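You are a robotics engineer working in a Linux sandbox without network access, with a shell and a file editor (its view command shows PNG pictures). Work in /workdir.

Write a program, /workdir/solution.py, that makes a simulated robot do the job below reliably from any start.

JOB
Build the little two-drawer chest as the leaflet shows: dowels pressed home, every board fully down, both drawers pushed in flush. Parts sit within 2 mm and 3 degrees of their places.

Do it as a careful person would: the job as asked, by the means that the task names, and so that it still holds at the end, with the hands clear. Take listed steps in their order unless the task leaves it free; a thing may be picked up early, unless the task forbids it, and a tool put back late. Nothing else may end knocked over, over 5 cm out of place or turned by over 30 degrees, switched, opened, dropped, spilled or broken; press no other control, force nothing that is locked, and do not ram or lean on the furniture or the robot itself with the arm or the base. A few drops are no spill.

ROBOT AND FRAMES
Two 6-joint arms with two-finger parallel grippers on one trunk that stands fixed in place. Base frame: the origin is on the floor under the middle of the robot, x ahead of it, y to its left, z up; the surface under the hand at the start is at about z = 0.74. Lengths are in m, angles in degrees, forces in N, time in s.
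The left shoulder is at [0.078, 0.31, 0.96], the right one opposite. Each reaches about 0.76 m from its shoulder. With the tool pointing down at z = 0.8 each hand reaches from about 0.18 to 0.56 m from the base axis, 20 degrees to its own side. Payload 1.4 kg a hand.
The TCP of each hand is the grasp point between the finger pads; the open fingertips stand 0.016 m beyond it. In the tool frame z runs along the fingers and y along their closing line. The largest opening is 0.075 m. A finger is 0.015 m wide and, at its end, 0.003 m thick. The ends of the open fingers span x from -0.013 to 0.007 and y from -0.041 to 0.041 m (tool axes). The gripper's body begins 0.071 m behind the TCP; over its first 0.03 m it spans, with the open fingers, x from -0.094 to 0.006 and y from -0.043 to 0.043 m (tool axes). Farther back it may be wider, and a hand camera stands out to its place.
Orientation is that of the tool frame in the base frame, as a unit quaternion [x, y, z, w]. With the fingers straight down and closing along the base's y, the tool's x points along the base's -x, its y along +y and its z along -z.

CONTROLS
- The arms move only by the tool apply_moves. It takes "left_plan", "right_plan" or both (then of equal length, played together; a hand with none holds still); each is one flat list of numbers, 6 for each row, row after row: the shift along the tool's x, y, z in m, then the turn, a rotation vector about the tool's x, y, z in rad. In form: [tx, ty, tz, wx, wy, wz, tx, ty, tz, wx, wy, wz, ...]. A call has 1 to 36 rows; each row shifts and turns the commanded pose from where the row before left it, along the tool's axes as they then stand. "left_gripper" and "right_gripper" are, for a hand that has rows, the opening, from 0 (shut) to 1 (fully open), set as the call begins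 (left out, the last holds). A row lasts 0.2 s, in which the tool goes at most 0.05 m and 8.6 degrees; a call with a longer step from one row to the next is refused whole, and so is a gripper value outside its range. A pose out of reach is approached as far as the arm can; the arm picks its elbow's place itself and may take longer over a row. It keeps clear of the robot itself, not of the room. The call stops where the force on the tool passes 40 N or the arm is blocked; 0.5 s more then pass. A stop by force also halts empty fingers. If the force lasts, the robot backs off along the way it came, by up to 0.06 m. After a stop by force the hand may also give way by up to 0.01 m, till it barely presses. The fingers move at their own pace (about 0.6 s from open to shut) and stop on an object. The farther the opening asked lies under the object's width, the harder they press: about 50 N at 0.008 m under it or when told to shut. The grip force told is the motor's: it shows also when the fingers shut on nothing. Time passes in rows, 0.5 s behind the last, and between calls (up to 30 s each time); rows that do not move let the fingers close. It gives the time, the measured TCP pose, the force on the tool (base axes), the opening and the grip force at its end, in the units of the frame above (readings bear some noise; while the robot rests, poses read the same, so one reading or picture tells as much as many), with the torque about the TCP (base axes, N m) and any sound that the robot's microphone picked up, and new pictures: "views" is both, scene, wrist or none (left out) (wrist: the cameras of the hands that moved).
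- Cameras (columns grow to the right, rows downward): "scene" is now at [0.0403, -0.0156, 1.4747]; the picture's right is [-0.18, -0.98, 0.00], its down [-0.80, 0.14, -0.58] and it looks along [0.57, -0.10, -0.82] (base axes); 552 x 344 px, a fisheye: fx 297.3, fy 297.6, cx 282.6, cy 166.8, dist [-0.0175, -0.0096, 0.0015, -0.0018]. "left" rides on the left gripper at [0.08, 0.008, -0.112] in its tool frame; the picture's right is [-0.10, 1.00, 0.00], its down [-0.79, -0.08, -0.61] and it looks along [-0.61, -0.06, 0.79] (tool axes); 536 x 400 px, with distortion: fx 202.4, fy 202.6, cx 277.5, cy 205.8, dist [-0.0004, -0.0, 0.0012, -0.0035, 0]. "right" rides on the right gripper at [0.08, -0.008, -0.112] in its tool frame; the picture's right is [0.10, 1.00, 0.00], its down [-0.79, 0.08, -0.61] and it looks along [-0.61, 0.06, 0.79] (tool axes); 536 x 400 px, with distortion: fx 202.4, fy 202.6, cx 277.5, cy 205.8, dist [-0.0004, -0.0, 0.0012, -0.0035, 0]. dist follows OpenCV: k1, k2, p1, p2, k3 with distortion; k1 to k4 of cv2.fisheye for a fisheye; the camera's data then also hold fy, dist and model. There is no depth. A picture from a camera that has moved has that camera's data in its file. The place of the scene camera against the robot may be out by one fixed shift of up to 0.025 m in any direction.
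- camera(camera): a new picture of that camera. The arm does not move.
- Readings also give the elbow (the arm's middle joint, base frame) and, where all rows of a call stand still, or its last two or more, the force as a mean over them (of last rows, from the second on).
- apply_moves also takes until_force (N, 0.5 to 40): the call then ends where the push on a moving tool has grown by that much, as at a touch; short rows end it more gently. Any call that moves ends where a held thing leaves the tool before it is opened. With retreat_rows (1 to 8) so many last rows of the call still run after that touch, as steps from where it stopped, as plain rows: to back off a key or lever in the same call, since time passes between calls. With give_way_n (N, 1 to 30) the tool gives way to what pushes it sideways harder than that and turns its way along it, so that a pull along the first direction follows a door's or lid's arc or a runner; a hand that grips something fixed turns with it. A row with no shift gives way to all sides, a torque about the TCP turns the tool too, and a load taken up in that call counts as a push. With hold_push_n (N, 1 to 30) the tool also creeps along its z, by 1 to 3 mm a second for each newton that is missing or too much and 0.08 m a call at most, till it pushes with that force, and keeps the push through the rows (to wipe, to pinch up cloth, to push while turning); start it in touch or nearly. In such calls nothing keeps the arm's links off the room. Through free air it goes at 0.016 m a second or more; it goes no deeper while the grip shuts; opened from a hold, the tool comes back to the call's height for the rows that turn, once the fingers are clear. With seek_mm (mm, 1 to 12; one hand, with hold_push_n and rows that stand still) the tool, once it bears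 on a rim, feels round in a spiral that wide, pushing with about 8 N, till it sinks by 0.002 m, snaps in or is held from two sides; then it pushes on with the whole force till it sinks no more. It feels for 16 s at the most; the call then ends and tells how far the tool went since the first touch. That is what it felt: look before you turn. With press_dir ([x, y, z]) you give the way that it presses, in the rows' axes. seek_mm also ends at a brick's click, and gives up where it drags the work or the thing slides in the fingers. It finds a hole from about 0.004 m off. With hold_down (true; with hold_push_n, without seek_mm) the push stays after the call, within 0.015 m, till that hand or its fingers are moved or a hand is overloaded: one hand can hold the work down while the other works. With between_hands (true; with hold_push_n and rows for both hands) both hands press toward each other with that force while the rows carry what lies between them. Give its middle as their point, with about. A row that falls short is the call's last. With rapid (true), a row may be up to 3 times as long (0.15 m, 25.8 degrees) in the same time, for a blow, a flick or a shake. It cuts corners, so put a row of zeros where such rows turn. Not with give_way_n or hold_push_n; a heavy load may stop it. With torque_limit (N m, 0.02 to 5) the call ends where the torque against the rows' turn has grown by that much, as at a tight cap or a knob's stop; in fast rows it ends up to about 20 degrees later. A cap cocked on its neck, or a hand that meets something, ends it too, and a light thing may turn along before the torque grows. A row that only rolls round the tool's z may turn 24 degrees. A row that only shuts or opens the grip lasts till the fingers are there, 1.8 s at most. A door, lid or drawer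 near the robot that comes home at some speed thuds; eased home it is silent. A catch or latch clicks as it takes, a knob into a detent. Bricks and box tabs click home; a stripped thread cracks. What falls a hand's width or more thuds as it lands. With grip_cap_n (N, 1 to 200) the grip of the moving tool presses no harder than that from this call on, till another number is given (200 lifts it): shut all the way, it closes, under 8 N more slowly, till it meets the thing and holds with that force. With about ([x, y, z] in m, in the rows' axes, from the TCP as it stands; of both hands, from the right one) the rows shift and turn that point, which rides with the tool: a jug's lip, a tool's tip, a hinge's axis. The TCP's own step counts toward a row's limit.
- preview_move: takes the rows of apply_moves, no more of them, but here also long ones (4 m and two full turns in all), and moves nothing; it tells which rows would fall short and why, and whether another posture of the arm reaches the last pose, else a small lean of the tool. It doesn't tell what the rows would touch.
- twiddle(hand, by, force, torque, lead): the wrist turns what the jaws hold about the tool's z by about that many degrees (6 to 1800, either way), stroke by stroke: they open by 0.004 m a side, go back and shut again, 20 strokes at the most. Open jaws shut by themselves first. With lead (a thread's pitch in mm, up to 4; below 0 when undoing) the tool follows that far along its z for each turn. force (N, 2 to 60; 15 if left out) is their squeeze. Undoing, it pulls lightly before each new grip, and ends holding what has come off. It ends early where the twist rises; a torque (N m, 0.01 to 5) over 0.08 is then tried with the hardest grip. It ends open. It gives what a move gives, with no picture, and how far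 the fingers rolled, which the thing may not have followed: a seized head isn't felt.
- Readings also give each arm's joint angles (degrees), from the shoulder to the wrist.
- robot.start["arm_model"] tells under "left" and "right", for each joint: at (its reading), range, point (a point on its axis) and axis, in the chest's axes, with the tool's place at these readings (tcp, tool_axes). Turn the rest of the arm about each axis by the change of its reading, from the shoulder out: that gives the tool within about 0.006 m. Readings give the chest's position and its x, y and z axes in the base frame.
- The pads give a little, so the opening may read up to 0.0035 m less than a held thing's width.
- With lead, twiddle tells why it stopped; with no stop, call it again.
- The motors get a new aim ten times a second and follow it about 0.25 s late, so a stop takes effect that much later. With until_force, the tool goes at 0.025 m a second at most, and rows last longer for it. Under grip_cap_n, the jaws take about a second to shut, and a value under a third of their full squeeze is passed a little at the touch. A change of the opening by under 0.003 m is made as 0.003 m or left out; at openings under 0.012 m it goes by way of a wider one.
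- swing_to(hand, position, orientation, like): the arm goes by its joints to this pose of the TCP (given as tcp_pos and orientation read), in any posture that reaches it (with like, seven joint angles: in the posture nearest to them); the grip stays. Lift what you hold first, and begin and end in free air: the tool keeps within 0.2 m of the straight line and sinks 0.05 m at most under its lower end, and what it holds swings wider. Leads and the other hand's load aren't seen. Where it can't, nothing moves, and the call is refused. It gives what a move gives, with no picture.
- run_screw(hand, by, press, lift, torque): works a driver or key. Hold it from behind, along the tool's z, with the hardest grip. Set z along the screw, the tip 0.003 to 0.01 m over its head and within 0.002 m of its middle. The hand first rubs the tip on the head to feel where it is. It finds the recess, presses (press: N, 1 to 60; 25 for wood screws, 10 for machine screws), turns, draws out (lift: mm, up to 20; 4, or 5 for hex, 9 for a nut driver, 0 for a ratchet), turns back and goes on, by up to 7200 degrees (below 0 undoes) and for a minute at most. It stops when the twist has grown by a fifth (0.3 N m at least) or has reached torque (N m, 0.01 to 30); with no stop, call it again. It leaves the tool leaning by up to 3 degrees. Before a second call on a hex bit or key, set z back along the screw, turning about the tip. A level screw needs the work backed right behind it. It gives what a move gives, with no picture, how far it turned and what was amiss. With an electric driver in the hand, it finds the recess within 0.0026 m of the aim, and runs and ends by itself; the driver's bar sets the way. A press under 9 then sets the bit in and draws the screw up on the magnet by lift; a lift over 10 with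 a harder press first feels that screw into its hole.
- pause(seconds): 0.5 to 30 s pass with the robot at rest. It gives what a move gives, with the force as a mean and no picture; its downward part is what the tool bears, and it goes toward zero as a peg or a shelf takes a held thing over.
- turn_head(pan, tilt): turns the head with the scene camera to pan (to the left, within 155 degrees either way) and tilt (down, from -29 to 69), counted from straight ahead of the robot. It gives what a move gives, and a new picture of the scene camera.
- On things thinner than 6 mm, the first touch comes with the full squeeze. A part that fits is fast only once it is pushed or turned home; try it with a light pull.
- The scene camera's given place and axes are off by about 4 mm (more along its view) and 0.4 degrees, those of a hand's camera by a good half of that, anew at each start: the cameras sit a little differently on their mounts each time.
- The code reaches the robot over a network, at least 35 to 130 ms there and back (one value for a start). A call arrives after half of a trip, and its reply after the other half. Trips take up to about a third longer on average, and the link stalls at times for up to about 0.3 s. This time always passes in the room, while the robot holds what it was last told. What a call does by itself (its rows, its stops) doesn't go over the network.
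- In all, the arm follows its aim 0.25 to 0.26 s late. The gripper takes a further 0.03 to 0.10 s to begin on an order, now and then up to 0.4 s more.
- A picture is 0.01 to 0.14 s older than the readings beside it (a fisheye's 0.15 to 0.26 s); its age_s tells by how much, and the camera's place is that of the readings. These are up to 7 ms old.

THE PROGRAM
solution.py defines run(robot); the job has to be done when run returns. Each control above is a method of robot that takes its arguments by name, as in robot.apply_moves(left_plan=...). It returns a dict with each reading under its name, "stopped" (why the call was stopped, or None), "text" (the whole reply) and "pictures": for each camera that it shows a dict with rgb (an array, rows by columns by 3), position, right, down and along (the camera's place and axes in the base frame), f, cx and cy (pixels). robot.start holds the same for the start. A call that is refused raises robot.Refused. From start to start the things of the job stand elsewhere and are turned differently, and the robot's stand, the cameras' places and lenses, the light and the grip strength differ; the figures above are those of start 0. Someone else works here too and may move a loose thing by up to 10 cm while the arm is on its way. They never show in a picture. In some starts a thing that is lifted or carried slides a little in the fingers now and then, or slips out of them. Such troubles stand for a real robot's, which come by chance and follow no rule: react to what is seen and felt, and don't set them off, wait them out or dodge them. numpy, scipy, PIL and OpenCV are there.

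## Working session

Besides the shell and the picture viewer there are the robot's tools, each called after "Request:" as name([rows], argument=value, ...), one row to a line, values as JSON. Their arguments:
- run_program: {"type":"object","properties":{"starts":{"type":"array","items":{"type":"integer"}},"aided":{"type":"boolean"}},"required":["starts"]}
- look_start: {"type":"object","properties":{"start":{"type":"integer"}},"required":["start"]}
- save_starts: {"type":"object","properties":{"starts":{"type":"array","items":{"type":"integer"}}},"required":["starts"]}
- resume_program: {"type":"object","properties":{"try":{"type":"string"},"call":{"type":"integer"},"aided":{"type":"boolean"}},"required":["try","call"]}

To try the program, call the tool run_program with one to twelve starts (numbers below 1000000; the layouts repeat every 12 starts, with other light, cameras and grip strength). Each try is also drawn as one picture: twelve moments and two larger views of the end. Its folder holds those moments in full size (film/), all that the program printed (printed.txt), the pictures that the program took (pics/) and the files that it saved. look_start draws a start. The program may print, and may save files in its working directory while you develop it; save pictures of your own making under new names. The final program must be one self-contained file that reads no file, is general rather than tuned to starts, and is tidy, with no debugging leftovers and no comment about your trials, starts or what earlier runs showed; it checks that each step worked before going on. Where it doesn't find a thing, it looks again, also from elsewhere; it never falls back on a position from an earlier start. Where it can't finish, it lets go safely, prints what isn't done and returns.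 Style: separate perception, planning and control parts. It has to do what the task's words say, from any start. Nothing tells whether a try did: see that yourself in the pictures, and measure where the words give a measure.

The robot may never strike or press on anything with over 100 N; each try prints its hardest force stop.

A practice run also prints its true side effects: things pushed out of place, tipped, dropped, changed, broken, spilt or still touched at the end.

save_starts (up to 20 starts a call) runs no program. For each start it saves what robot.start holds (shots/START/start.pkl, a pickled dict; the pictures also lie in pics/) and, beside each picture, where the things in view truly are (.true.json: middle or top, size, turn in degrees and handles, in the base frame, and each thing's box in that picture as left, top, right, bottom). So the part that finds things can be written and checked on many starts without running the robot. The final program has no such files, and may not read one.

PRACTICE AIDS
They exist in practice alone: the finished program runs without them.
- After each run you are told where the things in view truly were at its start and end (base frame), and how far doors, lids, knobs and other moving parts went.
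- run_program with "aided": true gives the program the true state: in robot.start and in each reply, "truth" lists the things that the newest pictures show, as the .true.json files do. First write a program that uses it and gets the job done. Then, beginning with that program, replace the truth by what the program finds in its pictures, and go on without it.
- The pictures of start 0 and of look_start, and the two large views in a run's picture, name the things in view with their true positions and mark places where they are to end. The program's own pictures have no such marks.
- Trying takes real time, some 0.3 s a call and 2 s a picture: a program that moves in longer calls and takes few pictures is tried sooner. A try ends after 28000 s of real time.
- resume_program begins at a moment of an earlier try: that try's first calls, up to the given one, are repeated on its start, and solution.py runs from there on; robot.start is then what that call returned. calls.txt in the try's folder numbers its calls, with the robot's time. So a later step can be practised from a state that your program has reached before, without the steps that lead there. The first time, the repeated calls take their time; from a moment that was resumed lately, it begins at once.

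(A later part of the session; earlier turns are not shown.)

```bash
cd /workdir; cat src/d_vision.py
```

```text
# ======================================================================================
# Perception: pictures, outlines of the parts in them, and fits of poses to the outlines
# ======================================================================================

# Usual log brightness and log red/blue ratio of each material; unknown for OTHER.
TINT = np.array([[np.nan, np.nan], [0, 0.05], [-0.8, -0.45], [-0.4, 0.6], [-0.4, 0.3],
                 [-1.6, 0.05], [-1.2, 0.65], [-0.15, 0.0]])
BOX_EDGES = [(axis, a, b) for axis in range(3) for a in (0, 1) for b in (0, 1)]


class Picture:
    """One picture, its lens, and the camera's pose in the board frame."""

    def __init__(self, data, hand=None):
        self.hand = hand
        self.rgb = data['rgb'].astype(np.float32)
        self.size = np.array(self.rgb.shape[1::-1])
        self.focal = np.array([data['f'], data.get('fy', data['f'])])
        self.centre = np.array([data['cx'], data['cy']])
        self.dist = np.r_[data.get('dist', ()), np.zeros(5)][:5]
        self.fisheye = data.get('model') == 'fisheye'
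        u, _, v = np.linalg.svd(np.array([data['right'], data['down'], data['along']]).T)
        self.given = pose(data['position'], u @ v)
        self.pose = self.given
        self.cov = self.solids = self.free = self.outline = self.counts = None
        self.blockers, self.sound = [], False

    def bend(self, xy):
        r2 = np.sum(xy * xy, axis=-1, keepdims=True)
        if self.fisheye:
            r = np.sqrt(r2) + 1e-12
            angle = np.arctan(r)
            return xy * angle * np.polyval(np.r_[self.dist[3::-1], 1], angle ** 2) / r
        k1, k2, p1, p2, k3 = self.dist
        p = np.array([p2, p1])
        return xy * (1 + r2 * (k1 + r2 * (k2 + r2 * k3)) + 2 * (xy @ p)[..., None]) + p * r2

    def project(self, points):
        """Pixels and depths of points of the board frame."""
        local = (points - self.pose[:3, 3]) @ self.pose[:3, :3]
        depth = local[..., 2]
        xy = np.clip(local[..., :2] / np.maximum(depth, 1e-4)[..., None], -8, 8)
        return self.bend(xy) * self.focal + self.centre, depth

    def rays(self, pixels):
        """Directions through pixels, scaled to unit depth."""
        bent = (np.asarray(pixels, float) - self.centre) / self.focal
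        if self.fisheye:
            r = np.linalg.norm(bent, axis=-1, keepdims=True) + 1e-12
            angle = r
            for _ in range(4):
                angle = r / np.polyval(np.r_[self.dist[3::-1], 1], angle ** 2)
            xy = bent * np.tan(np.minimum(angle, 1.5)) / r
        else:
            xy = bent
            for _ in range(3):
                xy = xy + bent - self.bend(xy)
        return np.concatenate([xy, np.ones_like(xy[..., :1])], axis=-1) @ self.pose[:3, :3].T

    def on_level(self, pixels, z):
        rays = self.rays(pixels)
        return self.pose[:3, 3] + rays * ((z - self.pose[2, 3]) / rays[..., 2:])

    def inside(self, pixels, margin=2):
        return np.all((pixels > margin) & (pixels < self.size - 1 - margin), axis=-1)

    def sample(self, pixels, image=None):
        image = self.rgb if image is None else image
        flat = pixels.reshape(-1, pixels.shape[-2], 2).astype(np.float32)
        values = cv2.remap(image, flat, None, cv2.INTER_LINEAR, borderMode=cv2.BORDER_REPLICATE)
        return values.reshape(pixels.shape[:-1] + image.shape[2:])


class Solids:
    """The boxes of some parts as they stand, for rays and distances."""

    def __init__(self, parts, bulk=True):
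        rows = [(part, lo, hi, colour) for part in parts for lo, hi, colour in part.boxes + part.bulk * bulk]
        self.parts = [row[0] for row in rows]
        self.axes = np.array([part.pose[:3, :3] for part in self.parts]).reshape(-1, 3, 3)
        self.middle = np.array([apply(part.pose, (lo + hi) / 2) for part, lo, hi, _ in rows]).reshape(-1, 3)
        self.half = np.array([(hi - lo) / 2 for _, lo, hi, _ in rows]).reshape(-1, 3)
        self.colour = np.array([row[3] for row in rows] + [OTHER])

    def cast(self, origin, rays):
        """For each ray the depth of the first hit, the box (-1 for none) and its face."""
        shape = rays.shape[:-1]
        rays = rays.reshape(-1, 3).astype(np.float32)
        start = np.einsum('bji,bj->bi', self.axes, origin - self.middle)
        enters, leave = [], np.inf
        for axis in range(3):
            slope = 1 / (rays @ self.axes[:, :, axis].T.astype(np.float32) + np.float32(1e-9))
            middle = -start[:, axis].astype(np.float32) * slope
            reach = self.half[:, axis].astype(np.float32) * np.abs(slope)
            enters.append(middle - reach)
            leave = np.minimum(leave, middle + reach)
        enter = np.maximum(np.maximum(enters[0], enters[1]), enters[2])
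        enter[(enter > leave) | (enter < 0.02)] = np.inf
        box = enter.argmin(axis=1)
        row = np.arange(len(box))
        depth = enter[row, box]
        face = np.argmax([e[row, box] for e in enters], axis=0)
        none = np.isinf(depth)
        return depth.reshape(shape), np.where(none, -1, box).reshape(shape), np.where(none, 0, face).reshape(shape)

    def distance(self, points, far=0.04, steep=1.0):
        """Signed distance of each point from the nearest box, up to a limit; heights count steep times."""
        flat = points.reshape(-1, 3).astype(np.float32)
        order = np.argsort(flat[:, 1])
        x, y, z = ordered = np.ascontiguousarray(flat[order].T)
        least = np.full(len(flat), far, np.float32)
        reach = np.einsum('bij,bj->bi', np.abs(self.axes), self.half) + far
        low, high = self.middle - reach, self.middle + reach
        for b in np.flatnonzero(np.all((high > ordered.min(axis=1)) & (low < ordered.max(axis=1)), axis=1)):
            i, j = np.searchsorted(y, np.float32([low[b, 1], high[b, 1]]))
            near = i + np.flatnonzero((z[i:j] < high[b, 2]) & (x[i:j] > low[b, 0]) & (x[i:j] < high[b, 0]))
            beyond = np.abs(self.axes[b].T @ (ordered[:, near] - self.middle[b][:, None])) - self.half[b][:, None]
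            beyond[np.abs(self.axes[b, 2]).argmax()] *= steep
            outside = np.sqrt(np.square(np.maximum(beyond, 0)).sum(axis=0))
            least[near] = np.minimum(least[near], outside + np.minimum(beyond.max(axis=0), 0))
        result = np.empty_like(least)
        result[order] = least
        return result.reshape(points.shape[:-1])


def box_pieces(picture, part):
    """Short pieces (from, to) of the box edges of a part that face the camera."""
    eye = apply(inverse(part.pose), picture.pose[:3, 3])
    lines = []
    for lo, hi, _ in part.boxes:
        ends = (lo, hi)
        facing = (eye < lo, eye > hi)
        for axis, a, b in BOX_EDGES:
            i, j = (axis + 1) % 3, (axis + 2) % 3
            if facing[a][i] or facing[b][j]:
                line = np.array([lo, hi])
                line[:, i], line[:, j] = ends[a][i], ends[b][j]
                lines.append(line)
    if not lines:
        return np.zeros((0, 2, 3))
    lines = apply(part.pose, np.array(lines))
    share = np.linspace(0, 1, 41)
    pixels, depth = picture.project(lines[:, :1] + share[:, None] * (lines[:, 1:] - lines[:, :1]))
    seen = picture.inside(pixels, -10) & (depth > 0.02)
    lengths = np.linalg.norm(np.diff(pixels, axis=1), axis=2) * (seen[:, 1:] & seen[:, :-1])
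    pieces = [np.zeros((0, 2, 3))]
    for line, run in zip(lines, np.c_[np.zeros(len(lines)), np.cumsum(lengths, axis=1)]):
        if run[-1] > 7:
            cuts = np.interp(np.linspace(1.5, run[-1] - 1.5, int(run[-1] / 16) + 2), run, share)
            points = line[0] + cuts[:, None] * (line[1] - line[0])
            pieces.append(np.stack([points[:-1], points[1:]], axis=1))
    return np.concatenate(pieces)


def round_pieces(picture, points):
    """Short pieces of the outline of a convex round piece, with its inside on their left."""
    pixels, depth = picture.project(points)
    if depth.min() < 0.02 or not picture.inside(pixels).any():
        return np.zeros((0, 2, 3))
    hull = cv2.convexHull(pixels.astype(np.float32), clockwise=True, returnPoints=False)[:, 0]
    hull = np.r_[hull, hull[0]]
    run = np.r_[0, np.cumsum(np.linalg.norm(np.diff(pixels[hull], axis=0), axis=1))]
    if run[-1] < 11:
        return np.zeros((0, 2, 3))
    middles = np.linspace(0, run[-1], max(6, int(run[-1] / 4)), endpoint=False)
    at = (middles[:, None] + [-0.8, 0.8]) % run[-1]
    return np.stack([np.interp(at, run, points[hull, axis]) for axis in range(3)], axis=-1)


class Outline:
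    """The pieces of outline that a picture should show of some parts."""

    def __init__(self, picture, parts, solids):
        pieces, owner, colour = [np.zeros((0, 2, 3))], [], []
        for index, part in enumerate(parts):
            if part.edges:
                groups = [(round_pieces(picture, apply(part.pose, points)), c) for points, c in part.rounds]
                for found, c in groups + [(box_pieces(picture, part), -1)]:
                    pieces.append(found)
                    owner += [index] * len(found)
                    colour += [c] * len(found)
        pieces, owner, colour = np.concatenate(pieces), np.array(owner, int), np.array(colour, int)
        pixels, depth = picture.project(pieces)
        along = unit(pixels[:, 1] - pixels[:, 0] + 1e-9)
        normal = np.c_[-along[:, 1], along[:, 0]]
        across = pixels[:, :, None] + np.array([-2.6, -0.8, 0.8, 2.6])[:, None] * normal[:, None, None]
        hit, box, face = solids.cast(picture.pose[:3, 3], picture.rays(across))
        label, seen = box * 3 + face, solids.colour[box]
        is_round = colour >= 0
        hidden = hit < (depth * 0.96 - 0.002)[:, :, None]
        grazing = picture.focal[0] * 0.06
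        near = np.abs(hit - depth[:, :, None]) < depth[:, :, None] / grazing
        index_of = {id(part): index for index, part in enumerate(parts)}
        own = np.array([index_of.get(id(part), -1) for part in solids.parts] + [-1])[box] == owner[:, None, None]
        step = (label[:, :, 1] != label[:, :, 2]) & np.any((own & near)[:, :, 1:3], axis=2)
        flush = (face[:, :, 1] == face[:, :, 2]) & (seen[:, :, 1] == seen[:, :, 2]) & np.all(near[:, :, 1:3], axis=2)
        step &= ~(flush & np.all(own[:, :, 1:3], axis=2))
        contrast = seen[:, :, 1] != seen[:, :, 2]
        alone = (label[:, :, 0] == label[:, :, 1]) & (label[:, :, 2] == label[:, :, 3])
        plain = (seen[:, :, 0] == seen[:, :, 1]) & (seen[:, :, 2] == seen[:, :, 3])
        good_box = np.all(step & (alone | (contrast & plain)), axis=1) & np.all(seen[:, 0] == seen[:, 1], axis=1)
        covered = hit < (depth - 0.0006 - depth / picture.focal[0])[:, :, None]
        sunk = np.any(covered[:, :, 1], axis=1) & (colour != BLACK)
        good_round = ~sunk & ~np.any(hidden[:, :, :2] | (hidden & ~own)[:, :, 2:], axis=(1, 2))
        keep = np.where(is_round, good_round, good_box) & np.all(picture.inside(pixels, 4), axis=1)
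        sides = np.c_[np.where(is_round, colour, seen[:, 0, 1]), seen[:, 0, 2]]

        self.picture, self.owner, self.sides = picture, owner[keep], sides[keep]
        self.pixels, self.normal, self.points = pixels[keep], normal[keep], pieces[keep].mean(axis=1)
        self.noise = np.where(is_round, 0.5, np.where(np.all(alone & contrast, axis=1), 0.3, 0.55))[keep]
        moved = picture.project(self.points[:, None] + np.vstack([np.zeros(3), 1e-4 * np.eye(3)]))[0]
        self.slope = np.einsum('nij,nj->ni', moved[:, 1:] - moved[:, :1], self.normal) / 1e-4
        self.trust = np.zeros(len(self.owner))

    def search(self, reach):
        """The four likeliest edges across each piece: their offsets in pixels and their weights."""
        if len(self.owner) == 0:
            return np.zeros((0, 4)), np.zeros((0, 4))
        steps = np.arange(-reach - 2, reach + 2.1, 0.5)
        share = np.linspace(0, 1, 7)[:, None]
        line = self.pixels[:, :1] + share * (self.pixels[:, 1:] - self.pixels[:, :1])
        profile = self.picture.sample(line[:, :, None] + steps[:, None] * self.normal[:, None, None]).mean(axis=1)
        change = profile[:, 3:] + profile[:, 2:-1] - profile[:, 1:-2] - profile[:, :-3]
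        strength = np.sqrt(np.square(change).mean(axis=2)) / 2
        before, middle, after = strength[:, :-2], strength[:, 1:-1], strength[:, 2:]
        fine = 0.25 * (after - before) / np.maximum(2 * middle - before - after, 1e-3)
        offsets = (steps[2:-3] + 0.25) + np.clip(fine, -0.25, 0.25)
        logs = np.log(profile + 12)
        jump = logs[:, :-5] - logs[:, 5:]
        light, tint = jump.mean(axis=2), jump[..., 0] - jump[..., 2]
        expected = TINT[self.sides[:, 0]] - TINT[self.sides[:, 1]]
        misfit = np.square((light - expected[:, :1]) / 0.6) + np.square((tint - 0.8 * expected[:, 1:]) / 0.28)
        match = np.where(np.isnan(misfit), 0.4, 0.04 + np.exp(-0.5 * np.nan_to_num(misfit)))
        weights = np.where((middle >= before) & (middle > after), match * middle ** 2 / (middle ** 2 + 36), 0)
        best = np.argsort(-weights * (1 - 0.3 * np.abs(offsets) / reach), axis=1)[:, :4]
        return np.take_along_axis(offsets, best, 1), np.take_along_axis(weights, best, 1)

    def jacobian(self, T):
        """Pixels that each piece moves for a step of a frame T that carries it."""
        return np.c_[self.slope @ T[:3, :3], np.cross(self.points - T[:3, 3], self.slope) @ T[:3, :3]]


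def agreement(offsets, weights, moved, width):
    """Weight of each found edge when the pieces have moved so far."""
    return weights * np.exp(-0.5 * np.square((offsets - moved[..., None]) / width))


def solve_offsets(J, offsets, weights, noise, mean, cov, widths, starts):
    """The robust step that lays the pieces on their edges, and its information matrix."""
    prior = np.linalg.inv(cov)
    trials = [np.zeros(len(mean))]
    if starts:
        draws = np.random.default_rng(0).standard_normal((starts, len(mean))) @ np.linalg.cholesky(cov).T + mean
        scores = agreement(offsets, weights, draws @ J.T, widths[0]).max(axis=2).sum(axis=1)
        trials += list(draws[np.argsort(-scores)[:5]])
    best = None
    rows = np.arange(len(J))
    for step in trials:
        for width in widths:
            for _ in range(2):
                support = agreement(offsets, weights, J @ step, width)
                choice = support.argmax(axis=1)
                trust = support[rows, choice] / (support.sum(axis=1) + 0.12)
                scale = trust / (noise ** 2 + max(width - 0.7, 0) ** 2)
                information = J.T @ (J * scale[:, None])
                step = np.linalg.solve(information + prior, J.T @ (scale * offsets[rows, choice]) + prior @ mean)
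        score = 3 * trust.sum() - 0.5 * (step - mean) @ prior @ (step - mean)
        if best is None or score > best[0]:
            best = score, step, information, trust
    return best[1:]


def fit(pictures, parts, free=(), blockers=()):
    """Adjusts the pictures' cameras and the free parts to the edges; all need a covariance.

    A held part rides on the camera of its hand, another on its base.  Returns for each part
    the number of pieces of outline that were looked for and the number found.
    """
    blocks = list(pictures) + list(free)
    cameras = {picture.hand: picture for picture in pictures}
    carrier = {id(part): cameras.get(part.hand) if part.hand else part.base for part in list(parts) + list(blockers)}
    size = 6 * len(blocks)
    cov = np.zeros((size, size))
    for i, block in enumerate(blocks):
        cov[6 * i:6 * i + 6, 6 * i:6 * i + 6] = block.cov
    total = np.zeros(size)
    reach = None
    for round_number in range(4):
        solids = Solids(list(parts) + list(blockers), bulk=False)
        outlines = [Outline(picture, parts, solids) for picture in pictures]
        J = np.zeros((sum(len(o.owner) for o in outlines), size))
        first = 0
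        for outline in outlines:
            rows = slice(first, first + len(outline.owner))
            first = rows.stop
            for i, block in enumerate(blocks):
                rides = np.array([part is block or carrier[id(part)] is block for part in parts], float)
                sign = rides[outline.owner] - (block is outline.picture)
                J[rows, 6 * i:6 * i + 6] = sign[:, None] * outline.jacobian(block.pose)
        owner = np.concatenate([o.owner for o in outlines])
        if len(J) == 0:
            trust, information = np.zeros(0), 0
            break
        if reach is None:
            doubts = np.sqrt(np.sum(J @ cov * J, axis=1))
            doubt = max(np.percentile(doubts[owner == i], 80) for i in np.unique(owner))
            reach = int(np.clip(2.5 * doubt + 2, 4, 36))
        offsets, weights = map(np.concatenate, zip(*(outline.search(reach) for outline in outlines)))
        noise = np.concatenate([outline.noise for outline in outlines])
        widths = np.geomspace(np.clip(reach / 4, 1.2, 4), 0.7, 3 if reach <= 4 else 5)
        starts = 0 if reach <= 5 else min(25 * reach, 600)
        step, information, trust = solve_offsets(J, offsets, weights, noise, -total, cov, widths, starts)
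        total += step
        for i, block in enumerate(blocks):
            before, block.pose = block.pose, block.pose @ step_pose(step[6 * i:6 * i + 6])
            for part in list(parts) + list(blockers):
                if carrier[id(part)] is block:
                    part.pose = block.pose @ inverse(before) @ part.pose
        moved = np.abs(J @ step).max()
        if moved < 0.7 and reach <= 6:
            break
        reach = 4 if moved < 8 else 6
    after = np.linalg.inv(information + np.linalg.inv(cov))
    for i, block in enumerate(blocks):
        block.cov = after[6 * i:6 * i + 6, 6 * i:6 * i + 6]
    first = 0
    for outline in outlines:
        outline.trust = trust[first:first + len(outline.owner)]
        outline.picture.outline = outline
        first += len(outline.owner)
    return {part: (int(np.sum(owner == i)), int(np.sum(trust[owner == i] > 0.4))) for i, part in enumerate(parts)}


def refine(pictures, parts, free, blockers):
    """Fits, but keeps only what the edges bear out.  Returns the parts that were found."""
    before = {part: (part.pose, part.cov) for part in free}
    for part in free:
        part.stir(0.1)
    counts = fit(pictures, parts, free, blockers)
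    seen = [part for part, (looked, found) in counts.items() if found >= max(6, 0.5 * looked)]
    for picture in pictures:
        found = (picture.outline.trust > 0.4) & np.array([part in seen for part in parts])[picture.outline.owner]
        picture.sound, picture.counts = found.sum() >= max(6, 0.36 * len(found)), counts
    for part in free:
        if part not in seen:
            part.pose, part.cov = before[part]
    return seen


def seek(pictures, part, others):
    """A clearly better pose, somewhat further afield, for a part whose outline was hardly found; or None."""
    looked, found = pictures[0].counts[part]
    if part.boxes and looked >= 14 and found < 0.68 * looked:
        for size in (3,) if part.base else (3, 9):
            twin = part.at(part.pose)
            twin.stir(size)
            wanted, got = fit(list(map(copy.copy, pictures)), [twin], [twin], list(map(copy.copy, others)))[twin]
            if got > max(0.58 * wanted, 1.15 * found + 4):
                return twin.pose
    return None


def observe(pictures, parts, blockers):
    """Refines the cameras and all parts but the first; does so anew if one of them has strayed."""
    before = [(thing, thing.pose, thing.cov) for thing in pictures + parts + blockers]
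    seen = refine(pictures, parts, parts[1:], blockers)
    places = {part: seek(pictures, part, [rest for rest in parts if rest is not part] + blockers) for part in parts[1:]}
    strays = {part: place for part, place in places.items() if place is not None}
    if strays:
        for thing, place, cov in before:
            thing.pose, thing.cov = strays.get(thing, place), cov
        for part in strays:
            part.stir(1)
        seen = refine(pictures, parts, parts[1:], blockers)
    for part, (looked, found) in pictures[0].counts.items():
        missing = looked >= 25 and found < 0.3 * looked and all(picture.sound for picture in pictures)
        part.lost = bool(part.boxes) and part not in seen and (part.lost or missing)
    return seen


def foresee(picture, part, base, blockers):
    """How uncertain the corners of a part would be against a base, going by one picture that is yet to be taken."""
    outline = Outline(picture, [part, base], Solids([part, base, *blockers], bulk=False))
    noise = np.hypot(outline.noise, 0.3 * MM * np.linalg.norm(outline.slope, axis=1))
    J = outline.jacobian(part.pose) / (noise * np.where(outline.sides[:, 0] == outline.sides[:, 1], 2, 1))[:, None]
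    prior = np.linalg.inv(part.play + spread(1.5, 1.5, 1.5, 0.5, 0.5, 0.5) * (1 if part.hand else 0.2))
    cov = sum(np.linalg.inv(J[outline.owner == i].T @ J[outline.owner == i] + prior) for i in (0, 1))
    levers = np.array([np.c_[np.eye(3), np.cross(np.eye(3), corner).T] for corner in part.shell(1.0)])
    return np.sqrt(np.einsum('nij,jk,nik->n', levers, cov, levers).mean())
```

```bash
cd /workdir; cat src/e_calibration.py src/f_search.py; cat dev/hooks.py dev/y3.py dev/y4.py dev/env.py dev/ed.py
```

```text
class Calibration:
    """Learns from the pictures where the hands truly are for given joint readings.

    A Kalman filter holds the board's pose in the base frame and, for each arm, a shift and a
    tilt of its base, joint offsets, sag, play, the camera's seat and a slowly changing rest.
    """

    BOARD = 4
    ARM = 35
    REST = np.r_[[0.15 * DEG] * 6, [0.4 * MM] * 3]
    PRIOR = np.r_[[12 * MM] * 3, [0.4 * DEG] * 2, np.array([1, 2, 2, 3, 2.5, 3.5]) * DEG, [0.7 * DEG] * 3,
                  [0.06 * DEG] * 6, [1.5 * MM] * 3, [0.2 * DEG] * 3, REST]
    PLAY = np.array([-0.03, -0.09, 0, -0.05, -0.1, -0.13]) * DEG
    NOISE = spread(0.15, 0.15, 0.15, 0.05, 0.05, 0.05)

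    def __init__(self, seats):
        self.seat = seats
        self.fingers = {hand: inverse(seats[hand]) for hand in HANDS}
        self.state = np.zeros(self.BOARD + 2 * self.ARM)
        self.cov = np.diag(np.square(np.r_[np.zeros(self.BOARD), self.PRIOR, self.PRIOR]))

    def span(self, hand):
        first = self.BOARD + self.ARM * HANDS.index(hand)
        return slice(first, first + self.ARM)

    def board(self, state=None):
        """The board's pose in the base frame."""
        state = self.state if state is None else state
        return pose(state[:3], rot_z(state[3]))

    def set_board(self, T, shift, turn):
        self.state[:self.BOARD] = *T[:3, 3], heading(T)
        self.doubt_board(shift, turn, lift=shift / 2)

    def doubt_board(self, shift, turn, lift=0.0):
        self.cov[:self.BOARD, :self.BOARD] += np.diag(np.square([shift, shift, lift, turn]))

    def terms(self, hand, state):
        """Board frame from the arm's own frame, and the camera's seat on the tool."""
        a = state[self.span(hand)]
        base = pose(SHOULDER[hand] + a[:3] + a[32:], rot_about([a[3], a[4], 0])) @ pose(-SHOULDER[hand])
        return inverse(self.board(state)) @ base, self.seat[hand] @ step_pose(a[20:26])

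    def offsets(self, hand, q, sense, state):
        a = state[self.span(hand)]
        upper, fore, tool = np.sin([q[..., 1], q[..., 1] + q[..., 2] - FOREARM_BEND, q[..., 1:4].sum(axis=-1)])
        sag = np.stack([0 * upper, a[11] * (upper + fore), a[12] * fore, a[13] * tool, 0 * upper, 0 * upper], axis=-1)
        return a[5:11] + sag + (self.PLAY + a[14:20]) * sense + a[26:32]

    def camera(self, hand, q, sense, state=None):
        state = self.state if state is None else state
        frame, seat = self.terms(hand, state)
        true = q + self.offsets(hand, q, sense, state)
        return frame @ (forward(true, hand) if true.ndim == 1 else np.array([forward(t, hand) for t in true])) @ seat

    def tool(self, hand, q, sense=0.0):
        """True pose of the fingers in the board frame, at one or many sets of readings."""
        return self.camera(hand, q, sense) @ self.fingers[hand]

    def joints(self, hand, tools, sense=0.0):
        """The readings at which the fingers are at one or many poses of the board frame."""
        frame, seat = self.terms(hand, self.state)
        true = backward(inverse(frame) @ tools @ inverse(seat @ self.fingers[hand]), hand)
        return true - self.offsets(hand, true - self.state[self.span(hand)][5:11], sense, self.state)

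    def travelled(self, hand, angle):
        """The unexplained rest of the error fades and is renewed as the joints travel."""
        rest = np.arange(len(self.state))[self.span(hand)][26:]
        keep = np.exp(-0.04 - angle / (25 * DEG))
        self.state[rest] *= keep
        self.cov[rest] *= keep
        self.cov[:, rest] *= keep
        self.cov[rest, rest] += (1 - keep ** 2) * self.REST ** 2

    def expect(self, hand, q, sense):
        """The camera's pose, its covariance, and how it depends on the state."""
        T = self.camera(hand, q, sense)
        H = np.zeros((6, len(self.state)))
        back = inverse(T)
        for i in np.r_[:self.BOARD, self.span(hand)]:
            state = self.state.copy()
            state[i] += 1e-6
            D = back @ self.camera(hand, q, sense, state)
            H[:, i] = np.array([D[0, 3], D[1, 3], D[2, 3], D[2, 1], D[0, 2], D[1, 0]]) / 1e-6
        return T, H @ self.cov @ H.T + self.NOISE, H

    def learn(self, hand, q, sense, picture):
        """Takes in a camera pose that was fitted with the expected one as its prior."""
        T, S, H = self.expect(hand, q, sense)
        gain = self.cov @ H.T @ np.linalg.inv(S)
        self.state += gain @ step_between(T, picture.pose)
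        self.state += gain @ step_between(self.camera(hand, q, sense), picture.pose) * (np.trace(S[3:, 3:]) > DEG ** 2)
        values, vectors = np.linalg.eigh(S - picture.cov)
        self.cov -= gain @ (vectors * np.maximum(values, 0)) @ vectors.T @ gain.T
        self.cov = (self.cov + self.cov.T) / 2


def log_colours(picture):
    """Log colours of a picture, with its white taken as zero."""
    rgb = cv2.GaussianBlur(picture.rgb, (0, 0), 0.7)
    light = rgb.mean(axis=2)
    bright = (light > np.percentile(light, 85)) & (rgb.max(axis=2) < 250)
    white = np.median(rgb[bright], axis=0) if bright.sum() > 200 else np.full(3, 240.0)
    return np.log((rgb + 6) / (white + 6)).astype(np.float32)


def find_board(picture, level):
    """The board's rough pose in the base frame, from its blue in a scene picture; or None."""
    r, g, b = cv2.split(log_colours(picture))
    blue = ((b - r > 0.22) & (b - g > 0.04) & (g - r > 0.04) & (b > -2.2)).astype(np.float32)
    white = ((r > -0.3) & (b > -0.3)).astype(np.float32)
    x, y = np.meshgrid(np.arange(-0.2, 0.21, 0.012), np.arange(-0.378, 0.39, 0.012))
    x, y = x.ravel(), y.ravel()
    inside = (np.abs(x) < 0.18) & (np.abs(y) < 0.35)
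    slab = (np.abs(y) < 0.12) & ((np.abs(x - 0.085) < 0.055) | (np.abs(x + 0.1) < 0.055))
    points = np.c_[x, y, np.where(slab, np.where(x > 0, 0.017, 0.04), 0.0)]
    wants_blue = np.where(inside, np.where(slab, -1.0, 1.0), -1.5)

    def score(places):
        turns = np.array([rot_z(a) for a in places[:, 2]])
        world = np.einsum('nij,pj->npi', turns, points) + np.c_[places[:, :2], np.full(len(places), level)][:, None]
        pixels = picture.project(world)[0]
        return picture.sample(pixels, blue) @ wants_blue + 0.5 * picture.sample(pixels, white) @ slab

    places = np.array(list(itertools.product(np.arange(0.3, 0.72, 0.03), np.arange(-0.3, 0.41, 0.03), [-0.15, 0, 0.15])))
    best = places[score(places).argmax()]
    for size in (0.012, 0.006, 0.003):
        steps = np.arange(-2, 3) * size
        places = best + np.array(list(itertools.product(steps, steps, 4 * steps)))
        scores = score(places)
        best = places[scores.argmax()]
    return pose([best[0], best[1], level], rot_z(best[2])) if scores.max() > 0.12 * inside.sum() else None


def ramp(values, low, high):
    return np.clip((values - low) / (high - low), 0, 1)


@functools.lru_cache(4)
def likeness(picture):
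    """How much each pixel looks like wood (first layer) and like a drawer's pink front (second)."""
    r, g, b = cv2.split(log_colours(picture))
    lit = ramp(r, -2.7, -2.2)
    wood = ramp(r - b, 0.15, 0.36) * ramp(g - b, 0.07, 0.2) * lit
    pink = ramp(r - g, 0.09, 0.18) * ramp((r - g) - 1.6 * (g - b), -0.03, 0.06) * ramp(g - b, -0.36, -0.24) * lit
    return np.dstack([wood, pink])


def sight(picture, points):
    """How well a picture shows each point: 0 if hidden or outside, 1 if near and in the open."""
    if picture.free is None:
        grid = np.stack(np.meshgrid(*(np.arange(0, n, 3) for n in picture.size)), axis=-1)
        depth = picture.solids.cast(picture.pose[:3, 3], picture.rays(grid))[0]
        picture.free = cv2.erode(np.minimum(depth, 9).astype(np.float32), np.ones((2, 2)))
    pixels, depth = picture.project(points)
    cells = np.clip(np.nan_to_num(pixels / 3 + 1), 0, np.array(picture.free.shape[::-1]) - 1).astype(int)
    seen = picture.inside(pixels, 6) & (depth > 0.04) & (picture.free[cells[..., 1], cells[..., 0]] > depth - 0.002)
    return pixels, seen * np.minimum(1, picture.focal[0] * 0.0009 / np.maximum(depth, 0.01)) ** 2


def plan_view(pictures, points):
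    """The likeness at a grid of points, averaged over the pictures that see them, and its weight."""
    total, weight = np.zeros(points.shape[:-1] + (2,), np.float32), np.zeros(points.shape[:-1], np.float32)
    for picture in pictures:
        pixels, seen = sight(picture, points)
        total += picture.sample(pixels, likeness(picture)) * seen[..., None]
        weight += seen
    return total / (weight[..., None] + 1e-3), weight


def stencil(boxes, angle, cell, radius):
    """A mask of rectangles (x0, x1, y0, y1 in millimetres), turned about the middle of the mask."""
    steps = np.arange(-radius, radius + 1) * cell / MM
    x, y = np.meshgrid(steps, steps, indexing='ij')
    u, v = x * np.cos(angle) + y * np.sin(angle), y * np.cos(angle) - x * np.sin(angle)
    soft = cell / MM / 2
    return np.max([ramp(np.minimum(np.minimum(u - x0, x1 - u), np.minimum(v - y0, y1 - v)), -soft, soft)
                   for x0, x1, y0, y1 in boxes], axis=0).astype(np.float32)


def cover(values, known, mask, usual):
    """Mean of the known values under a mask, at each place; the usual value stands for the rest."""
    share = cv2.filter2D((known * (values - usual)).astype(np.float32), -1, mask / mask.sum())
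    return usual + share


def peaks(scores, least, apart, count):
    """Places (turn, row, column) of the best scores, each some cells apart from the better ones."""
    best, found = scores.max(axis=0), []
    while len(found) < count and best.max() > least:
        i, j = np.unravel_index(best.argmax(), best.shape)
        found.append((scores[:, i, j].argmax(), i, j))
        best[max(i - apart, 0):i + apart + 1, max(j - apart, 0):j + apart + 1] = -np.inf
    return found


def field(cell, area):
    """A grid of points over an area (x0, x1, y0, y1) of the board's plane."""
    x, y = np.meshgrid(np.arange(*area[:2], cell), np.arange(*area[2:], cell), indexing='ij')
    return np.stack([x, y, 0 * x], axis=-1)


def resting_places(parts, cell, area):
    """A grid of points where the middle of a lying dowel could be, and which of them are open to one."""
    points = field(cell, area)
    height, closed = np.full(points.shape[:-1], -1.0), np.zeros(points.shape[:-1], bool)
    for part in parts:
        local = apply(inverse(part.pose), points + [0, 0, part.pose[2, 3]])[..., :2]
        for lo, hi, colour in part.boxes + [box for box in part.bulk if box[2] == OTHER]:
            over = np.all((local >= lo[:2]) & (local <= hi[:2]), axis=-1)
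            height = np.where(over, np.maximum(height, part.pose[2, 3] + hi[2]), height)
            closed |= over & (part.name == 'drawer')
    points[..., 2] = np.maximum(height, TABLE * MM) + 0.0045
    return points, (height > -0.5) & (height < 0.045) & ~closed


def drawer_evidence(picture, area):
    """Rays of a picture that reach the board's level in the area, and what their pixels look like."""
    pixels = np.stack(np.meshgrid(*(np.arange(0, n, 2) for n in picture.size)), axis=-1).reshape(-1, 2)
    points = picture.on_level(pixels, 0.002)
    near = np.all((points[:, :2] > np.array(area[0::2]) - [0, 0.1]) & (points[:, :2] < np.array(area[1::2]) + 0.1), axis=1)
    pixels = pixels[near & (sight(picture, points)[1] > 0)]
    return picture.pose[:3, 3], picture.rays(pixels), likeness(picture)[pixels[:, 1], pixels[:, 0]]


def drawer_match(evidence, places):
    """How well a drawer at each place (x, y, turn) explains the wood and pink pixels."""
    eye, rays, like = evidence
    c, s = np.cos(places[:, 2:]), np.sin(places[:, 2:])
    dx, dy = eye[0] - places[:, :1], eye[1] - places[:, 1:2]
    start = [c * dx + s * dy + 0.06, c * dy - s * dx, eye[2]]
    slope = [1 / (v + 1e-9) for v in (c * rays[:, 0] + s * rays[:, 1], c * rays[:, 1] - s * rays[:, 0], rays[:, 2])]

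    def meet(*box):
        ends = [[(box[2 * i + j] * MM - start[i]) * slope[i] for j in (0, 1)] for i in range(3)]
        enter = [np.minimum(*pair) for pair in ends]
        first = np.maximum(np.maximum(enter[0], enter[1]), enter[2])
        last = np.minimum(np.minimum(np.maximum(*ends[0]), np.maximum(*ends[1])), np.maximum(*ends[2]))
        return np.where(first < last, first, np.inf), first > enter[2]

    front, (body, through_wall) = meet(0, 8, -55, 55, 0, 73)[0], meet(8, 119, -50, 50, 0, 63)
    pink = np.isfinite(front) & ~(through_wall & (body < front))
    wood = np.isfinite(body) & ~pink
    return pink @ (2 * like[:, 1] + 0.2 * like[:, 0] - 0.6) + wood @ (like[:, 0] + 0.2 * like[:, 1] - 0.45)


def spot_drawer(picture, area):
    """The pose at which a drawer best explains what the known things do not; or None."""
    eye, rays, like = drawer_evidence(picture, area)
    spots = (eye + rays * (0.04 - eye[2]) / rays[:, 2:])[:, :2]
    middles = field(0.014, area).reshape(-1, 3)[:, :2]
    filled = np.array([like[np.abs(spots - middle).max(axis=1) < 0.04].sum() for middle in middles])
    middles = middles[np.argsort(-filled)[:80]]
    near = np.abs(spots[:, None] - middles).max(axis=2).min(axis=1) < 0.11
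    places = np.array([[x, y, a] for x, y in middles for a in np.arange(0, 360, 15) * DEG])
    for size in (0.006, 0.004, 0.002, 0):
        scores = np.concatenate([drawer_match((eye, rays[near], like[near]), batch)
                                 for batch in np.array_split(places, len(places) // 60 + 1)])
        best = places[np.argsort(-scores)[:8]]
        places = np.repeat(best, 25, axis=0) + np.random.default_rng(0).normal(size=(200, 3)) * [size, size, 14 * size]
        places = np.vstack([best, places])
    return pose([*best[0, :2], 0], rot_z(best[0, 2])) @ pose([-0.06, 0, 0]) if scores.max() > 60 else None


def spot_dowels(pictures, parts, area):
    """Poses at which a dowel may stand in the holder or lie on one of the parts or on the table."""
    found = []
    for x, y in HOLDER_HOLES:
        shaft = np.array([[[x, y, z] for z in (19, 22, 25, 28, 30)]]) * MM
        like, weight = plan_view(pictures, shaft)
        if weight.min() > 0.1 and like[..., 0].mean() > 0.5:
            found.append(pose((x * MM, y * MM, 0.018)))
    cell, angles = 0.0015, np.arange(0, 180, 12) * DEG
    points, open_ = resting_places(parts, cell, area)
    like, weight = plan_view(pictures, points)
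    known = (weight > 0.05) & open_
    ring = [(-13, 13, 8, 11), (-13, 13, -11, -8), (19, 23, -5, 5), (-23, -19, -5, 5)]
    scores = np.array([cover(like[..., 0], known, stencil([(-13, 13, -2.5, 2.5)], angle, cell, 16), 0.2)
                       - 0.7 * cover(like[..., 0], known, stencil(ring, angle, cell, 16), 0.1) for angle in angles])
    return found + [pose(points[i, j], rot_z(angles[k]) @ rot_y(np.pi / 2)) for k, i, j in peaks(scores, 0.36, 4, 16)]


def stands_out(picture, dowel):
    """Whether a picture shows wood within the outline of a dowel, and something else all round it."""
    pixels, depth = picture.project(apply(dowel.pose, dowel.rounds[0][0]))
    shape = np.zeros(picture.rgb.shape[:2], np.uint8)
    cv2.fillConvexPoly(shape, cv2.convexHull(np.round(16 * pixels).astype(np.int32)), 1, shift=4)
    away = cv2.distanceTransform(1 - shape, cv2.DIST_L2, 3) * depth.mean() / picture.focal[0]
    wood, shares = likeness(picture)[..., 0], []
    for area, inner in ((shape > 0, True), ((away > 0.002) & (away < 0.0045), False)):
        rows, columns = np.nonzero(area)
        if len(rows) < 12:
            return False
        hit, box, _ = picture.solids.cast(picture.pose[:3, 3], picture.rays(np.c_[columns, rows]))
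        telling = hit > depth.mean() - 0.004 if inner else ~np.isin(picture.solids.colour[box], (WOOD, PINK))
        if telling.mean() < 0.4:
            return False
        shares.append(wood[rows, columns][telling].mean())
    return shares[0] > 0.5 and shares[1] < 0.22


def confirm(picture, part, others):
    """Fits a newly spotted part to one picture, and tells if its outline is there."""
    place, cov = picture.pose, picture.cov
    picture.cov = spread(0.1, 0.1, 0.1, 0.03, 0.03, 0.03)
    seen = refine([picture], [part], [part], others + picture.blockers)
    picture.pose, picture.cov = place, cov
    return bool(seen) and picture.counts[part][1] >= 8


def track_down(picture, part, others, places, doubt):
    """The pose, near one of some places, at which a picture shows most of a part's outline; or None."""
    best = 10, None
    for place in places:
        twin = part.at(place)
        twin.doubt(doubt)
        if confirm(picture, twin, others):
            looked, found = picture.counts[twin]
            best = max(best, (2 * found - looked, twin.pose), key=lambda option: option[0])
    return best[1]


def spot_fingers(picture, width, at):
    """How far the open fingers stand from their expected pose in the camera's frame; or None."""
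    view = copy.copy(picture)
    view.pose, view.cov = np.eye(4), spread(0.01, 0.01, 0.01, 0.001, 0.001, 0.001)
    tips = make_fingertips(width, at)
    tips.cov = spread(2.5, 2, 2.5, 0.2, 0.2, 0.2)
    body = Part('body', HAND_BOXES[:1], at=at, edges=False)
    return step_between(at, tips.pose) if refine([view], [tips], [tips], [body]) else None
def show(d): return mm(d.pose[:3,3])
def pose_txt(T): return mm(T[:3,3]),(rotvec(T[:3,:3])/DEG).round(1).tolist()
def rel(s,p): return pose_txt(inverse(s.world.chest.pose)@p.pose)
def hooks():
    for n in ('lay_out','hand_over','insert','drive'):
        wrap(Dowelling,n,before=lambda s,*a,n=n:say('==',n,*[(d.hand,mm(d.grip[:3,3]),d.grip[:3,2].round(2).tolist(),mm(s.overlap(d))) for d in a[:1]],*a[1:2]))
    for n in ('pick','nudge'):
        wrap(Dowelling,n,before=lambda s,d,c,*a,n=n:say('==',n,show(d),true_of(d)[0],c.hand,round(c.score,1),*a,'known',len(s.world.loose_dowels()),'empty',len(s.empty)))
    wrap(Survey,'find_dowels',lambda s,r,*a,**k:say('dowels',[(show(d),true_of(d)[0]) for d in s.world.loose_dowels()]))
    wrap(Rig,'set_fingers',lambda s,r,h,o,**k:say('fingers',h[0],mm(o),mm(r),'tip',mm(apply(s.tool(h),TIP_MIDDLE))))
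    wrap(Rig,'press',lambda s,r,h,*a,**k:say('press',h[0],a,r,P.force[h],mm(apply(s.tool(h),TIP_MIDDLE)),[pose_txt(d.pose) for d in s.world.parts() if d.hand]))
    wrap(Bench,'take',before=lambda s,p,c,*a:say('== take',p.name,pose_txt(p.pose),true_of(p),c.hand,round(c.score,1),mm(c.tool[:3,3]),c.tool[:3,2].round(2)))
    wrap(Bench,'pass_on',before=lambda s,p,c:say('== pass_on',p.name,c.hand,round(c.score,1),mm(c.tool[:3,3]),c.tool[:3,2].round(2)))
    wrap(Bench,'set_down',before=lambda s,p,T:say('== set_down',p.name,pose_txt(T)))
    wrap(Bench,'hover',lambda s,r,p,*a,**k:say('hover',p.name,rel(s,p),true_of(p),'q',(s.rig.arms[p.hand].q/DEG).round().tolist()))
    wrap(Bench,'push_down',before=lambda s,p,f:say('== push_down',mm(p),f))
    wrap(Carcass,'misfit',lambda s,r,p,*a:say('== misfit',p.name,mm(r),rel(s,p),true_of(p),'chest',pose_txt(s.chest.pose),true_of(s.chest)))
    wrap(Carcass,'lower',lambda s,r,p,pl,h,*a:say('lower',p.name,mm(h),'stays',mm(r),rel(s,p),P.force[p.hand]))
    wrap(Planner,'vantage',lambda s,r,h,p,*a:say('vantage',h[0],p.name,mm(r[1]),r[0] is not None and mm((r[0]@inverse(s.cal.fingers[h]))[:3,3])))
    wrap(Survey,'relocate',lambda s,r:say('== relocated',[(p.name,pose_txt(p.pose)) for p in s.world.drawers+[s.world.top]]),lambda s:say('== relocate',[p.name for p in s.world.parts() if p.lost]))
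    wrap(Drawers,'push',before=lambda s,p,proud:say('== push',mm(proud),rel(s,p),true_of(p),true_of(s.chest)))
    wrap(Drawers,'pull',before=lambda s,p:say('== pull',rel(s,p),true_of(p),true_of(s.chest)))
    wrap(Chest,'join',before=lambda s,p,T:say('== join',p.name,pose_txt(inverse(s.pose)@p.pose),true_of(p),pose_txt(s.pose),true_of(s)))
    wrap(Bench,'slide_board',lambda s,r,g:say('== slid',mm(g[:2,3]),mm(s.cal.board()[:2,3]),true_board() is not None and pose_txt(true_board())))
    wrap(Rig,'glide',lambda s,r,h,*a,**k:[say('glide',d.name,pose_txt(inverse(s.world.chest.pose)@d.pose) if d.name=='drawer' else mm(apply(inverse(s.world.chest.pose)@d.pose,BACK_FEET)-np.array([0.057,0,0.092])),P.force[h]) for d in s.world.parts() if d.hand==h and d.name in ('drawer','back') and len(a)>1 and a[1]<0.005])
    wrap(Rig,'follow',lambda s,r,paths,*a,**k:len(paths)==2 and s.world.room and say('both',[mm(s.tool(h)[:3,3]) for h in HANDS],P.force))
    wrap(Rig,'move',lambda s,r,h,*a,**k:r or say('wary',h[0],mm(s.tool(h)[:3,3])))
    wrap(Job,'next_stop',lambda s,r,g:say('next_stop',mm(g[:2,3]),r is not None and mm(r[:2,3]),[round(s.rig.plan.handle(h,np.eye(4)).score,1) for h in HANDS]))
    wrap(Job,'recover',before=lambda s:say('== recover'))
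def stages(robot,names,ck=None):
    instrument(robot); hooks(); name=''
    try:
        job=load(ck) if ck else Job(P)
        if not ck: job.survey.begin()
        for name in names:
            (getattr(job,name) if isinstance(name,str) else lambda:name(job))(); name=getattr(name,'__name__',name); keep(job,name); print(name,P.n,round(P.t),end='; ')
    except Exception: say(traceback.format_exc()); print('FAILED',name,traceback.format_exc()[-200:])
    finally: finish()
def run(robot): stages(robot,['draw_board_near','set_dowels','stand_uprights','fit_back','put_top_on','slide_drawers_in','put_board_back',lambda j:j.rig.park(*HANDS)])
Part.errand=None
def run(robot): stages(robot,['fit_back','put_top_on','slide_drawers_in','put_board_back',lambda j:j.rig.park(*HANDS)],ck='027_start78/stand_uprights')
import glob as _g
for _f in sorted(_g.glob('/workdir/src/[a-z]_*.py'))+['/workdir/dev/dbg.py']: exec(compile(open(_f).read(),_f,'exec'))
def offline():
    g=globals(); exec(open('/workdir/dev/probe.py').read(),g); import types
    g['P']=types.SimpleNamespace(n=0,t=0,truth=[]); m=types.ModuleType('<run_path>'); m.__dict__.update(g); sys.modules['<run_path>']=m
def sub(f,a,b):
    f='/workdir/'+f; s=open(f).read(); assert a in s,(f,a); open(f,'w').write(s.replace(a,b,1))
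def cut(f,a,b,new):
    f='/workdir/'+f; s=open(f).read(); i=s.index(a); j=s.index(b,i) if b else len(s); open(f,'w').write(s[:i]+new+s[j:])
import glob as _g
for _f in _g.glob('/workdir/src/[a-z]_*.py'): globals()[_f.split('/')[-1][0].upper()]='src/'+_f.split('/')[-1]
```

```bash
cd /workdir; for r in runs/029_*; do echo $r $(grep -h "== slid" $r/log.txt | sed 's/.*== slid//' | tr '\n' '|' | cut -c1-420); done; cat dev/probe.py | head -80
```

```text
runs/029_start84 [412.0, 13.9] [417.3, 14.1] ([426.0, 14.0, 749.0], [0.0, 0.0, 0.0])| [382.0, 13.9] [387.5, 12.4] ([397.0, 13.0, 749.0], [0.0, 0.0, 0.0])|
runs/029_start85 [418.0, 102.3] [422.0, 101.3] ([417.0, 99.0, 749.0], [0.0, 0.0, 0.0])| [388.0, 102.1] [390.7, 101.9] ([386.0, 99.0, 749.0], [0.0, 0.0, 0.0])|
runs/029_start86 [412.0, 202.9] [417.0, 201.4] ([414.0, 197.0, 749.0], [0.0, 0.0, 0.0])| [376.0, 202.6] [381.7, 201.6] ([379.0, 199.0, 749.0], [0.0, 0.0, 0.0])|
runs/029_start87 [418.0, 37.7] [420.4, 37.1] ([425.0, 40.0, 749.0], [0.0, 0.0, 0.0])|
runs/029_start88 [418.0, 200.0] [422.7, 200.3] ([428.0, 196.0, 749.0], [0.0, 0.0, 2.0])| [382.0, 200.0] [387.0, 199.5] ([391.0, 195.0, 749.0], [0.0, 0.0, 2.0])| [494.3, 200.0] [495.4, 200.4] ([500.0, 196.0, 749.0], [0.0, 0.0, 1.0])|
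runs/029_start89 [412.0, 151.9] [415.3, 150.7] ([419.0, 155.0, 749.0], [0.0, 0.0, -1.0])| [382.0, 151.4] [376.6, 152.1] ([380.0, 156.0, 749.0], [0.0, 0.0, -1.0])| [507.9, 151.9] [500.7, 152.6] ([504.0, 158.0, 749.0], [0.0, 0.0, -2.0])|
runs/029_start91 [400.0, 170.4] [406.3, 170.5] ([413.0, 167.0, 749.0], [0.0, 0.0, 1.0])| [370.0, 170.4] [366.9, 169.3] ([372.0, 166.0, 749.0], [0.0, 0.0, 1.0])|
runs/029_start92 [412.0, -7.3] [416.8, -7.3] ([409.0, -9.0, 749.0], [0.0, 0.0, -1.0])| [376.0, -7.4] [381.2, -7.0] ([374.0, -8.0, 749.0], [0.0, 0.0, -1.0])| [523.2, -7.3] [521.5, -7.5] ([514.0, -9.0, 749.0], [0.0, 0.0, -1.0])|
runs/029_start93 [406.0, 95.7] [408.9, 95.1] ([409.0, 98.0, 749.0], [0.0, 0.0, 0.0])| [370.0, 95.7] [363.0, 96.9] ([364.0, 101.0, 749.0], [0.0, 0.0, 0.0])| [498.7, 95.7] [499.3, 95.6] ([501.0, 101.0, 749.0], [0.0, 0.0, 0.0])|
runs/029_start94 [406.0, -52.7] [405.9, -49.8] ([412.0, -48.0, 749.0], [0.0, 0.0, 0.0])|
runs/029_start95 [411.7, -50.2] [412.4, -49.4] ([417.0, -50.0, 749.0], [0.0, 0.0, 0.0])|
import types,traceback
def register():
    m=types.ModuleType(Part.__module__); m.__dict__.update(globals()); sys.modules[Part.__module__]=m
def strip(r):
    o=dict(r); o.pop('text',None)
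    if 'pictures' in o: o['pictures']={c:{k:v for k,v in p.items() if k!='rgb'} for c,p in o['pictures'].items()}
    return o
LOGF=None
def say(*a):
    global LOGF
    LOGF=LOGF or open('log.txt','a'); print(f'[{P.n} {P.t:.0f}s]',*a,file=LOGF,flush=True)
class Probe:
    def __init__(s,robot): s.robot=robot; s.start=robot.start; s.Refused=robot.Refused; s.n=0; s.t=0; s.log=[('start',{},strip(s.start))]; s.truth={}; s.note(s.start); s.looks=0
    def note(s,r):
        s.t=r.get('t',s.t); s.force={h:np.round(r.get(h+'_wrist_force',[0,0,0])).astype(int).tolist() for h in HANDS}
        if 'truth' in r: s.truth=r['truth']
    def __getattr__(s,name):
        if name.startswith('__'): raise AttributeError(name)
        def f(**k):
            s.n+=1; r=getattr(s.robot,name)(**k); s.log.append((name,k,strip(r))); s.note(r)
            odd={a:b for a,b in r.items() if a=='heard' or ' hand' in a or 'went since' in a or (a=='stopped' and b)}
            if odd: say('  !',odd)
            return r
        return f
class Pk(pickle.Pickler):
    def persistent_id(s,o): return 'robot' if isinstance(o,Probe) else None
class Un(pickle.Unpickler):
    def persistent_id(s,o): return None
    def persistent_load(s,i): return P
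def keep(job,name):
    register(); f=open(name+'.ck','wb'); Pk(f).dump((job,P.n)); f.close(); say('checkpoint',name)
def load(name):
    register(); job,P.n=Un(open('/workdir/runs/'+name+'.ck','rb')).load(); return job
def mm(v): return (np.asarray(v)*1e3).round(1).tolist()
def true_board():
    tb=[t for t in P.truth if 'work board' in t['name']]
    if tb: P.B=pose([tb[0]['centre'][0],tb[0]['centre'][1],0.749],rot_z((tb[0]['yaw']+90)*DEG))
    return P.__dict__.get('B')
def true_of(part):
    B=true_board(); key=part.name.split()[-1].replace('chest','plinth'); ts=[t for t in P.truth if key in t['name']]
    if B is None or not ts: return None,
    cs=[apply(inverse(B),t['centre']) for t in ts]; i=int(np.argmin([np.linalg.norm(c-part.pose[:3,3]) for c in cs]))
    return mm(cs[i]),float(round(ts[i]['yaw']-heading(B)/DEG+90,1)),ts[i]['tilt']
def wrap(cls,name,after=None,before=None):
    f=getattr(cls,name)
    def g(self,*a,**k):
        if before: before(self,*a,**k)
        r=f(self,*a,**k)
        if after: after(self,r,*a,**k)
        return r
    setattr(cls,name,g)
def after_look(rig,r,*hands):
    os.makedirs('ov',exist_ok=True)
    for p in r[0]:
        cv2.imwrite(f'ov/{P.n:04d}_{p.hand[0]}.jpg',overlay(p,2,txt=f'{P.n} {p.hand}'),[1,88])
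    c=r[0][0].counts; tr=[(int((p.outline.trust>0.4).sum()),len(p.outline.trust)) for p in r[0]]
    say('look',''.join(h[0] for h in hands),tr,'unseen',[(p.name,c[p]) for p in c if c[p][0]>=10 and p not in r[1]],*[('held',c[p],mm(p.grip[:3,3]),p.grip[:3,2].round(2).tolist()) for p in c if p.hand])
def after_settle(rig,r,hand,goal,point=TIP_MIDDLE,*a,**k): say('settle',hand[0],mm(apply(rig.tool(hand),point)-apply(goal,point)))
_seek=seek
def seek(pictures,part,others):
    r=_seek(pictures,part,others)
    if r is not None: say('  stray',part.name,pictures[0].counts[part],mm(r[:3,3]-part.pose[:3,3]),round(np.linalg.norm(step_between(r,part.pose)[3:])/DEG,1))
    return r
def trouble_init(self,*a): Exception.__init__(self,*a); say('TROUBLE',*a)
def instrument(robot):
    global P
    P=Probe(robot); wrap(Rig,'look',after_look); wrap(Rig,'settle',after_settle); Trouble.__init__=trouble_init
    return P
def finish():
    pickle.dump(P.log,open('log.pkl','wb')); print('calls',P.n,'t',P.t,'cpu',round(time.process_time()))
```

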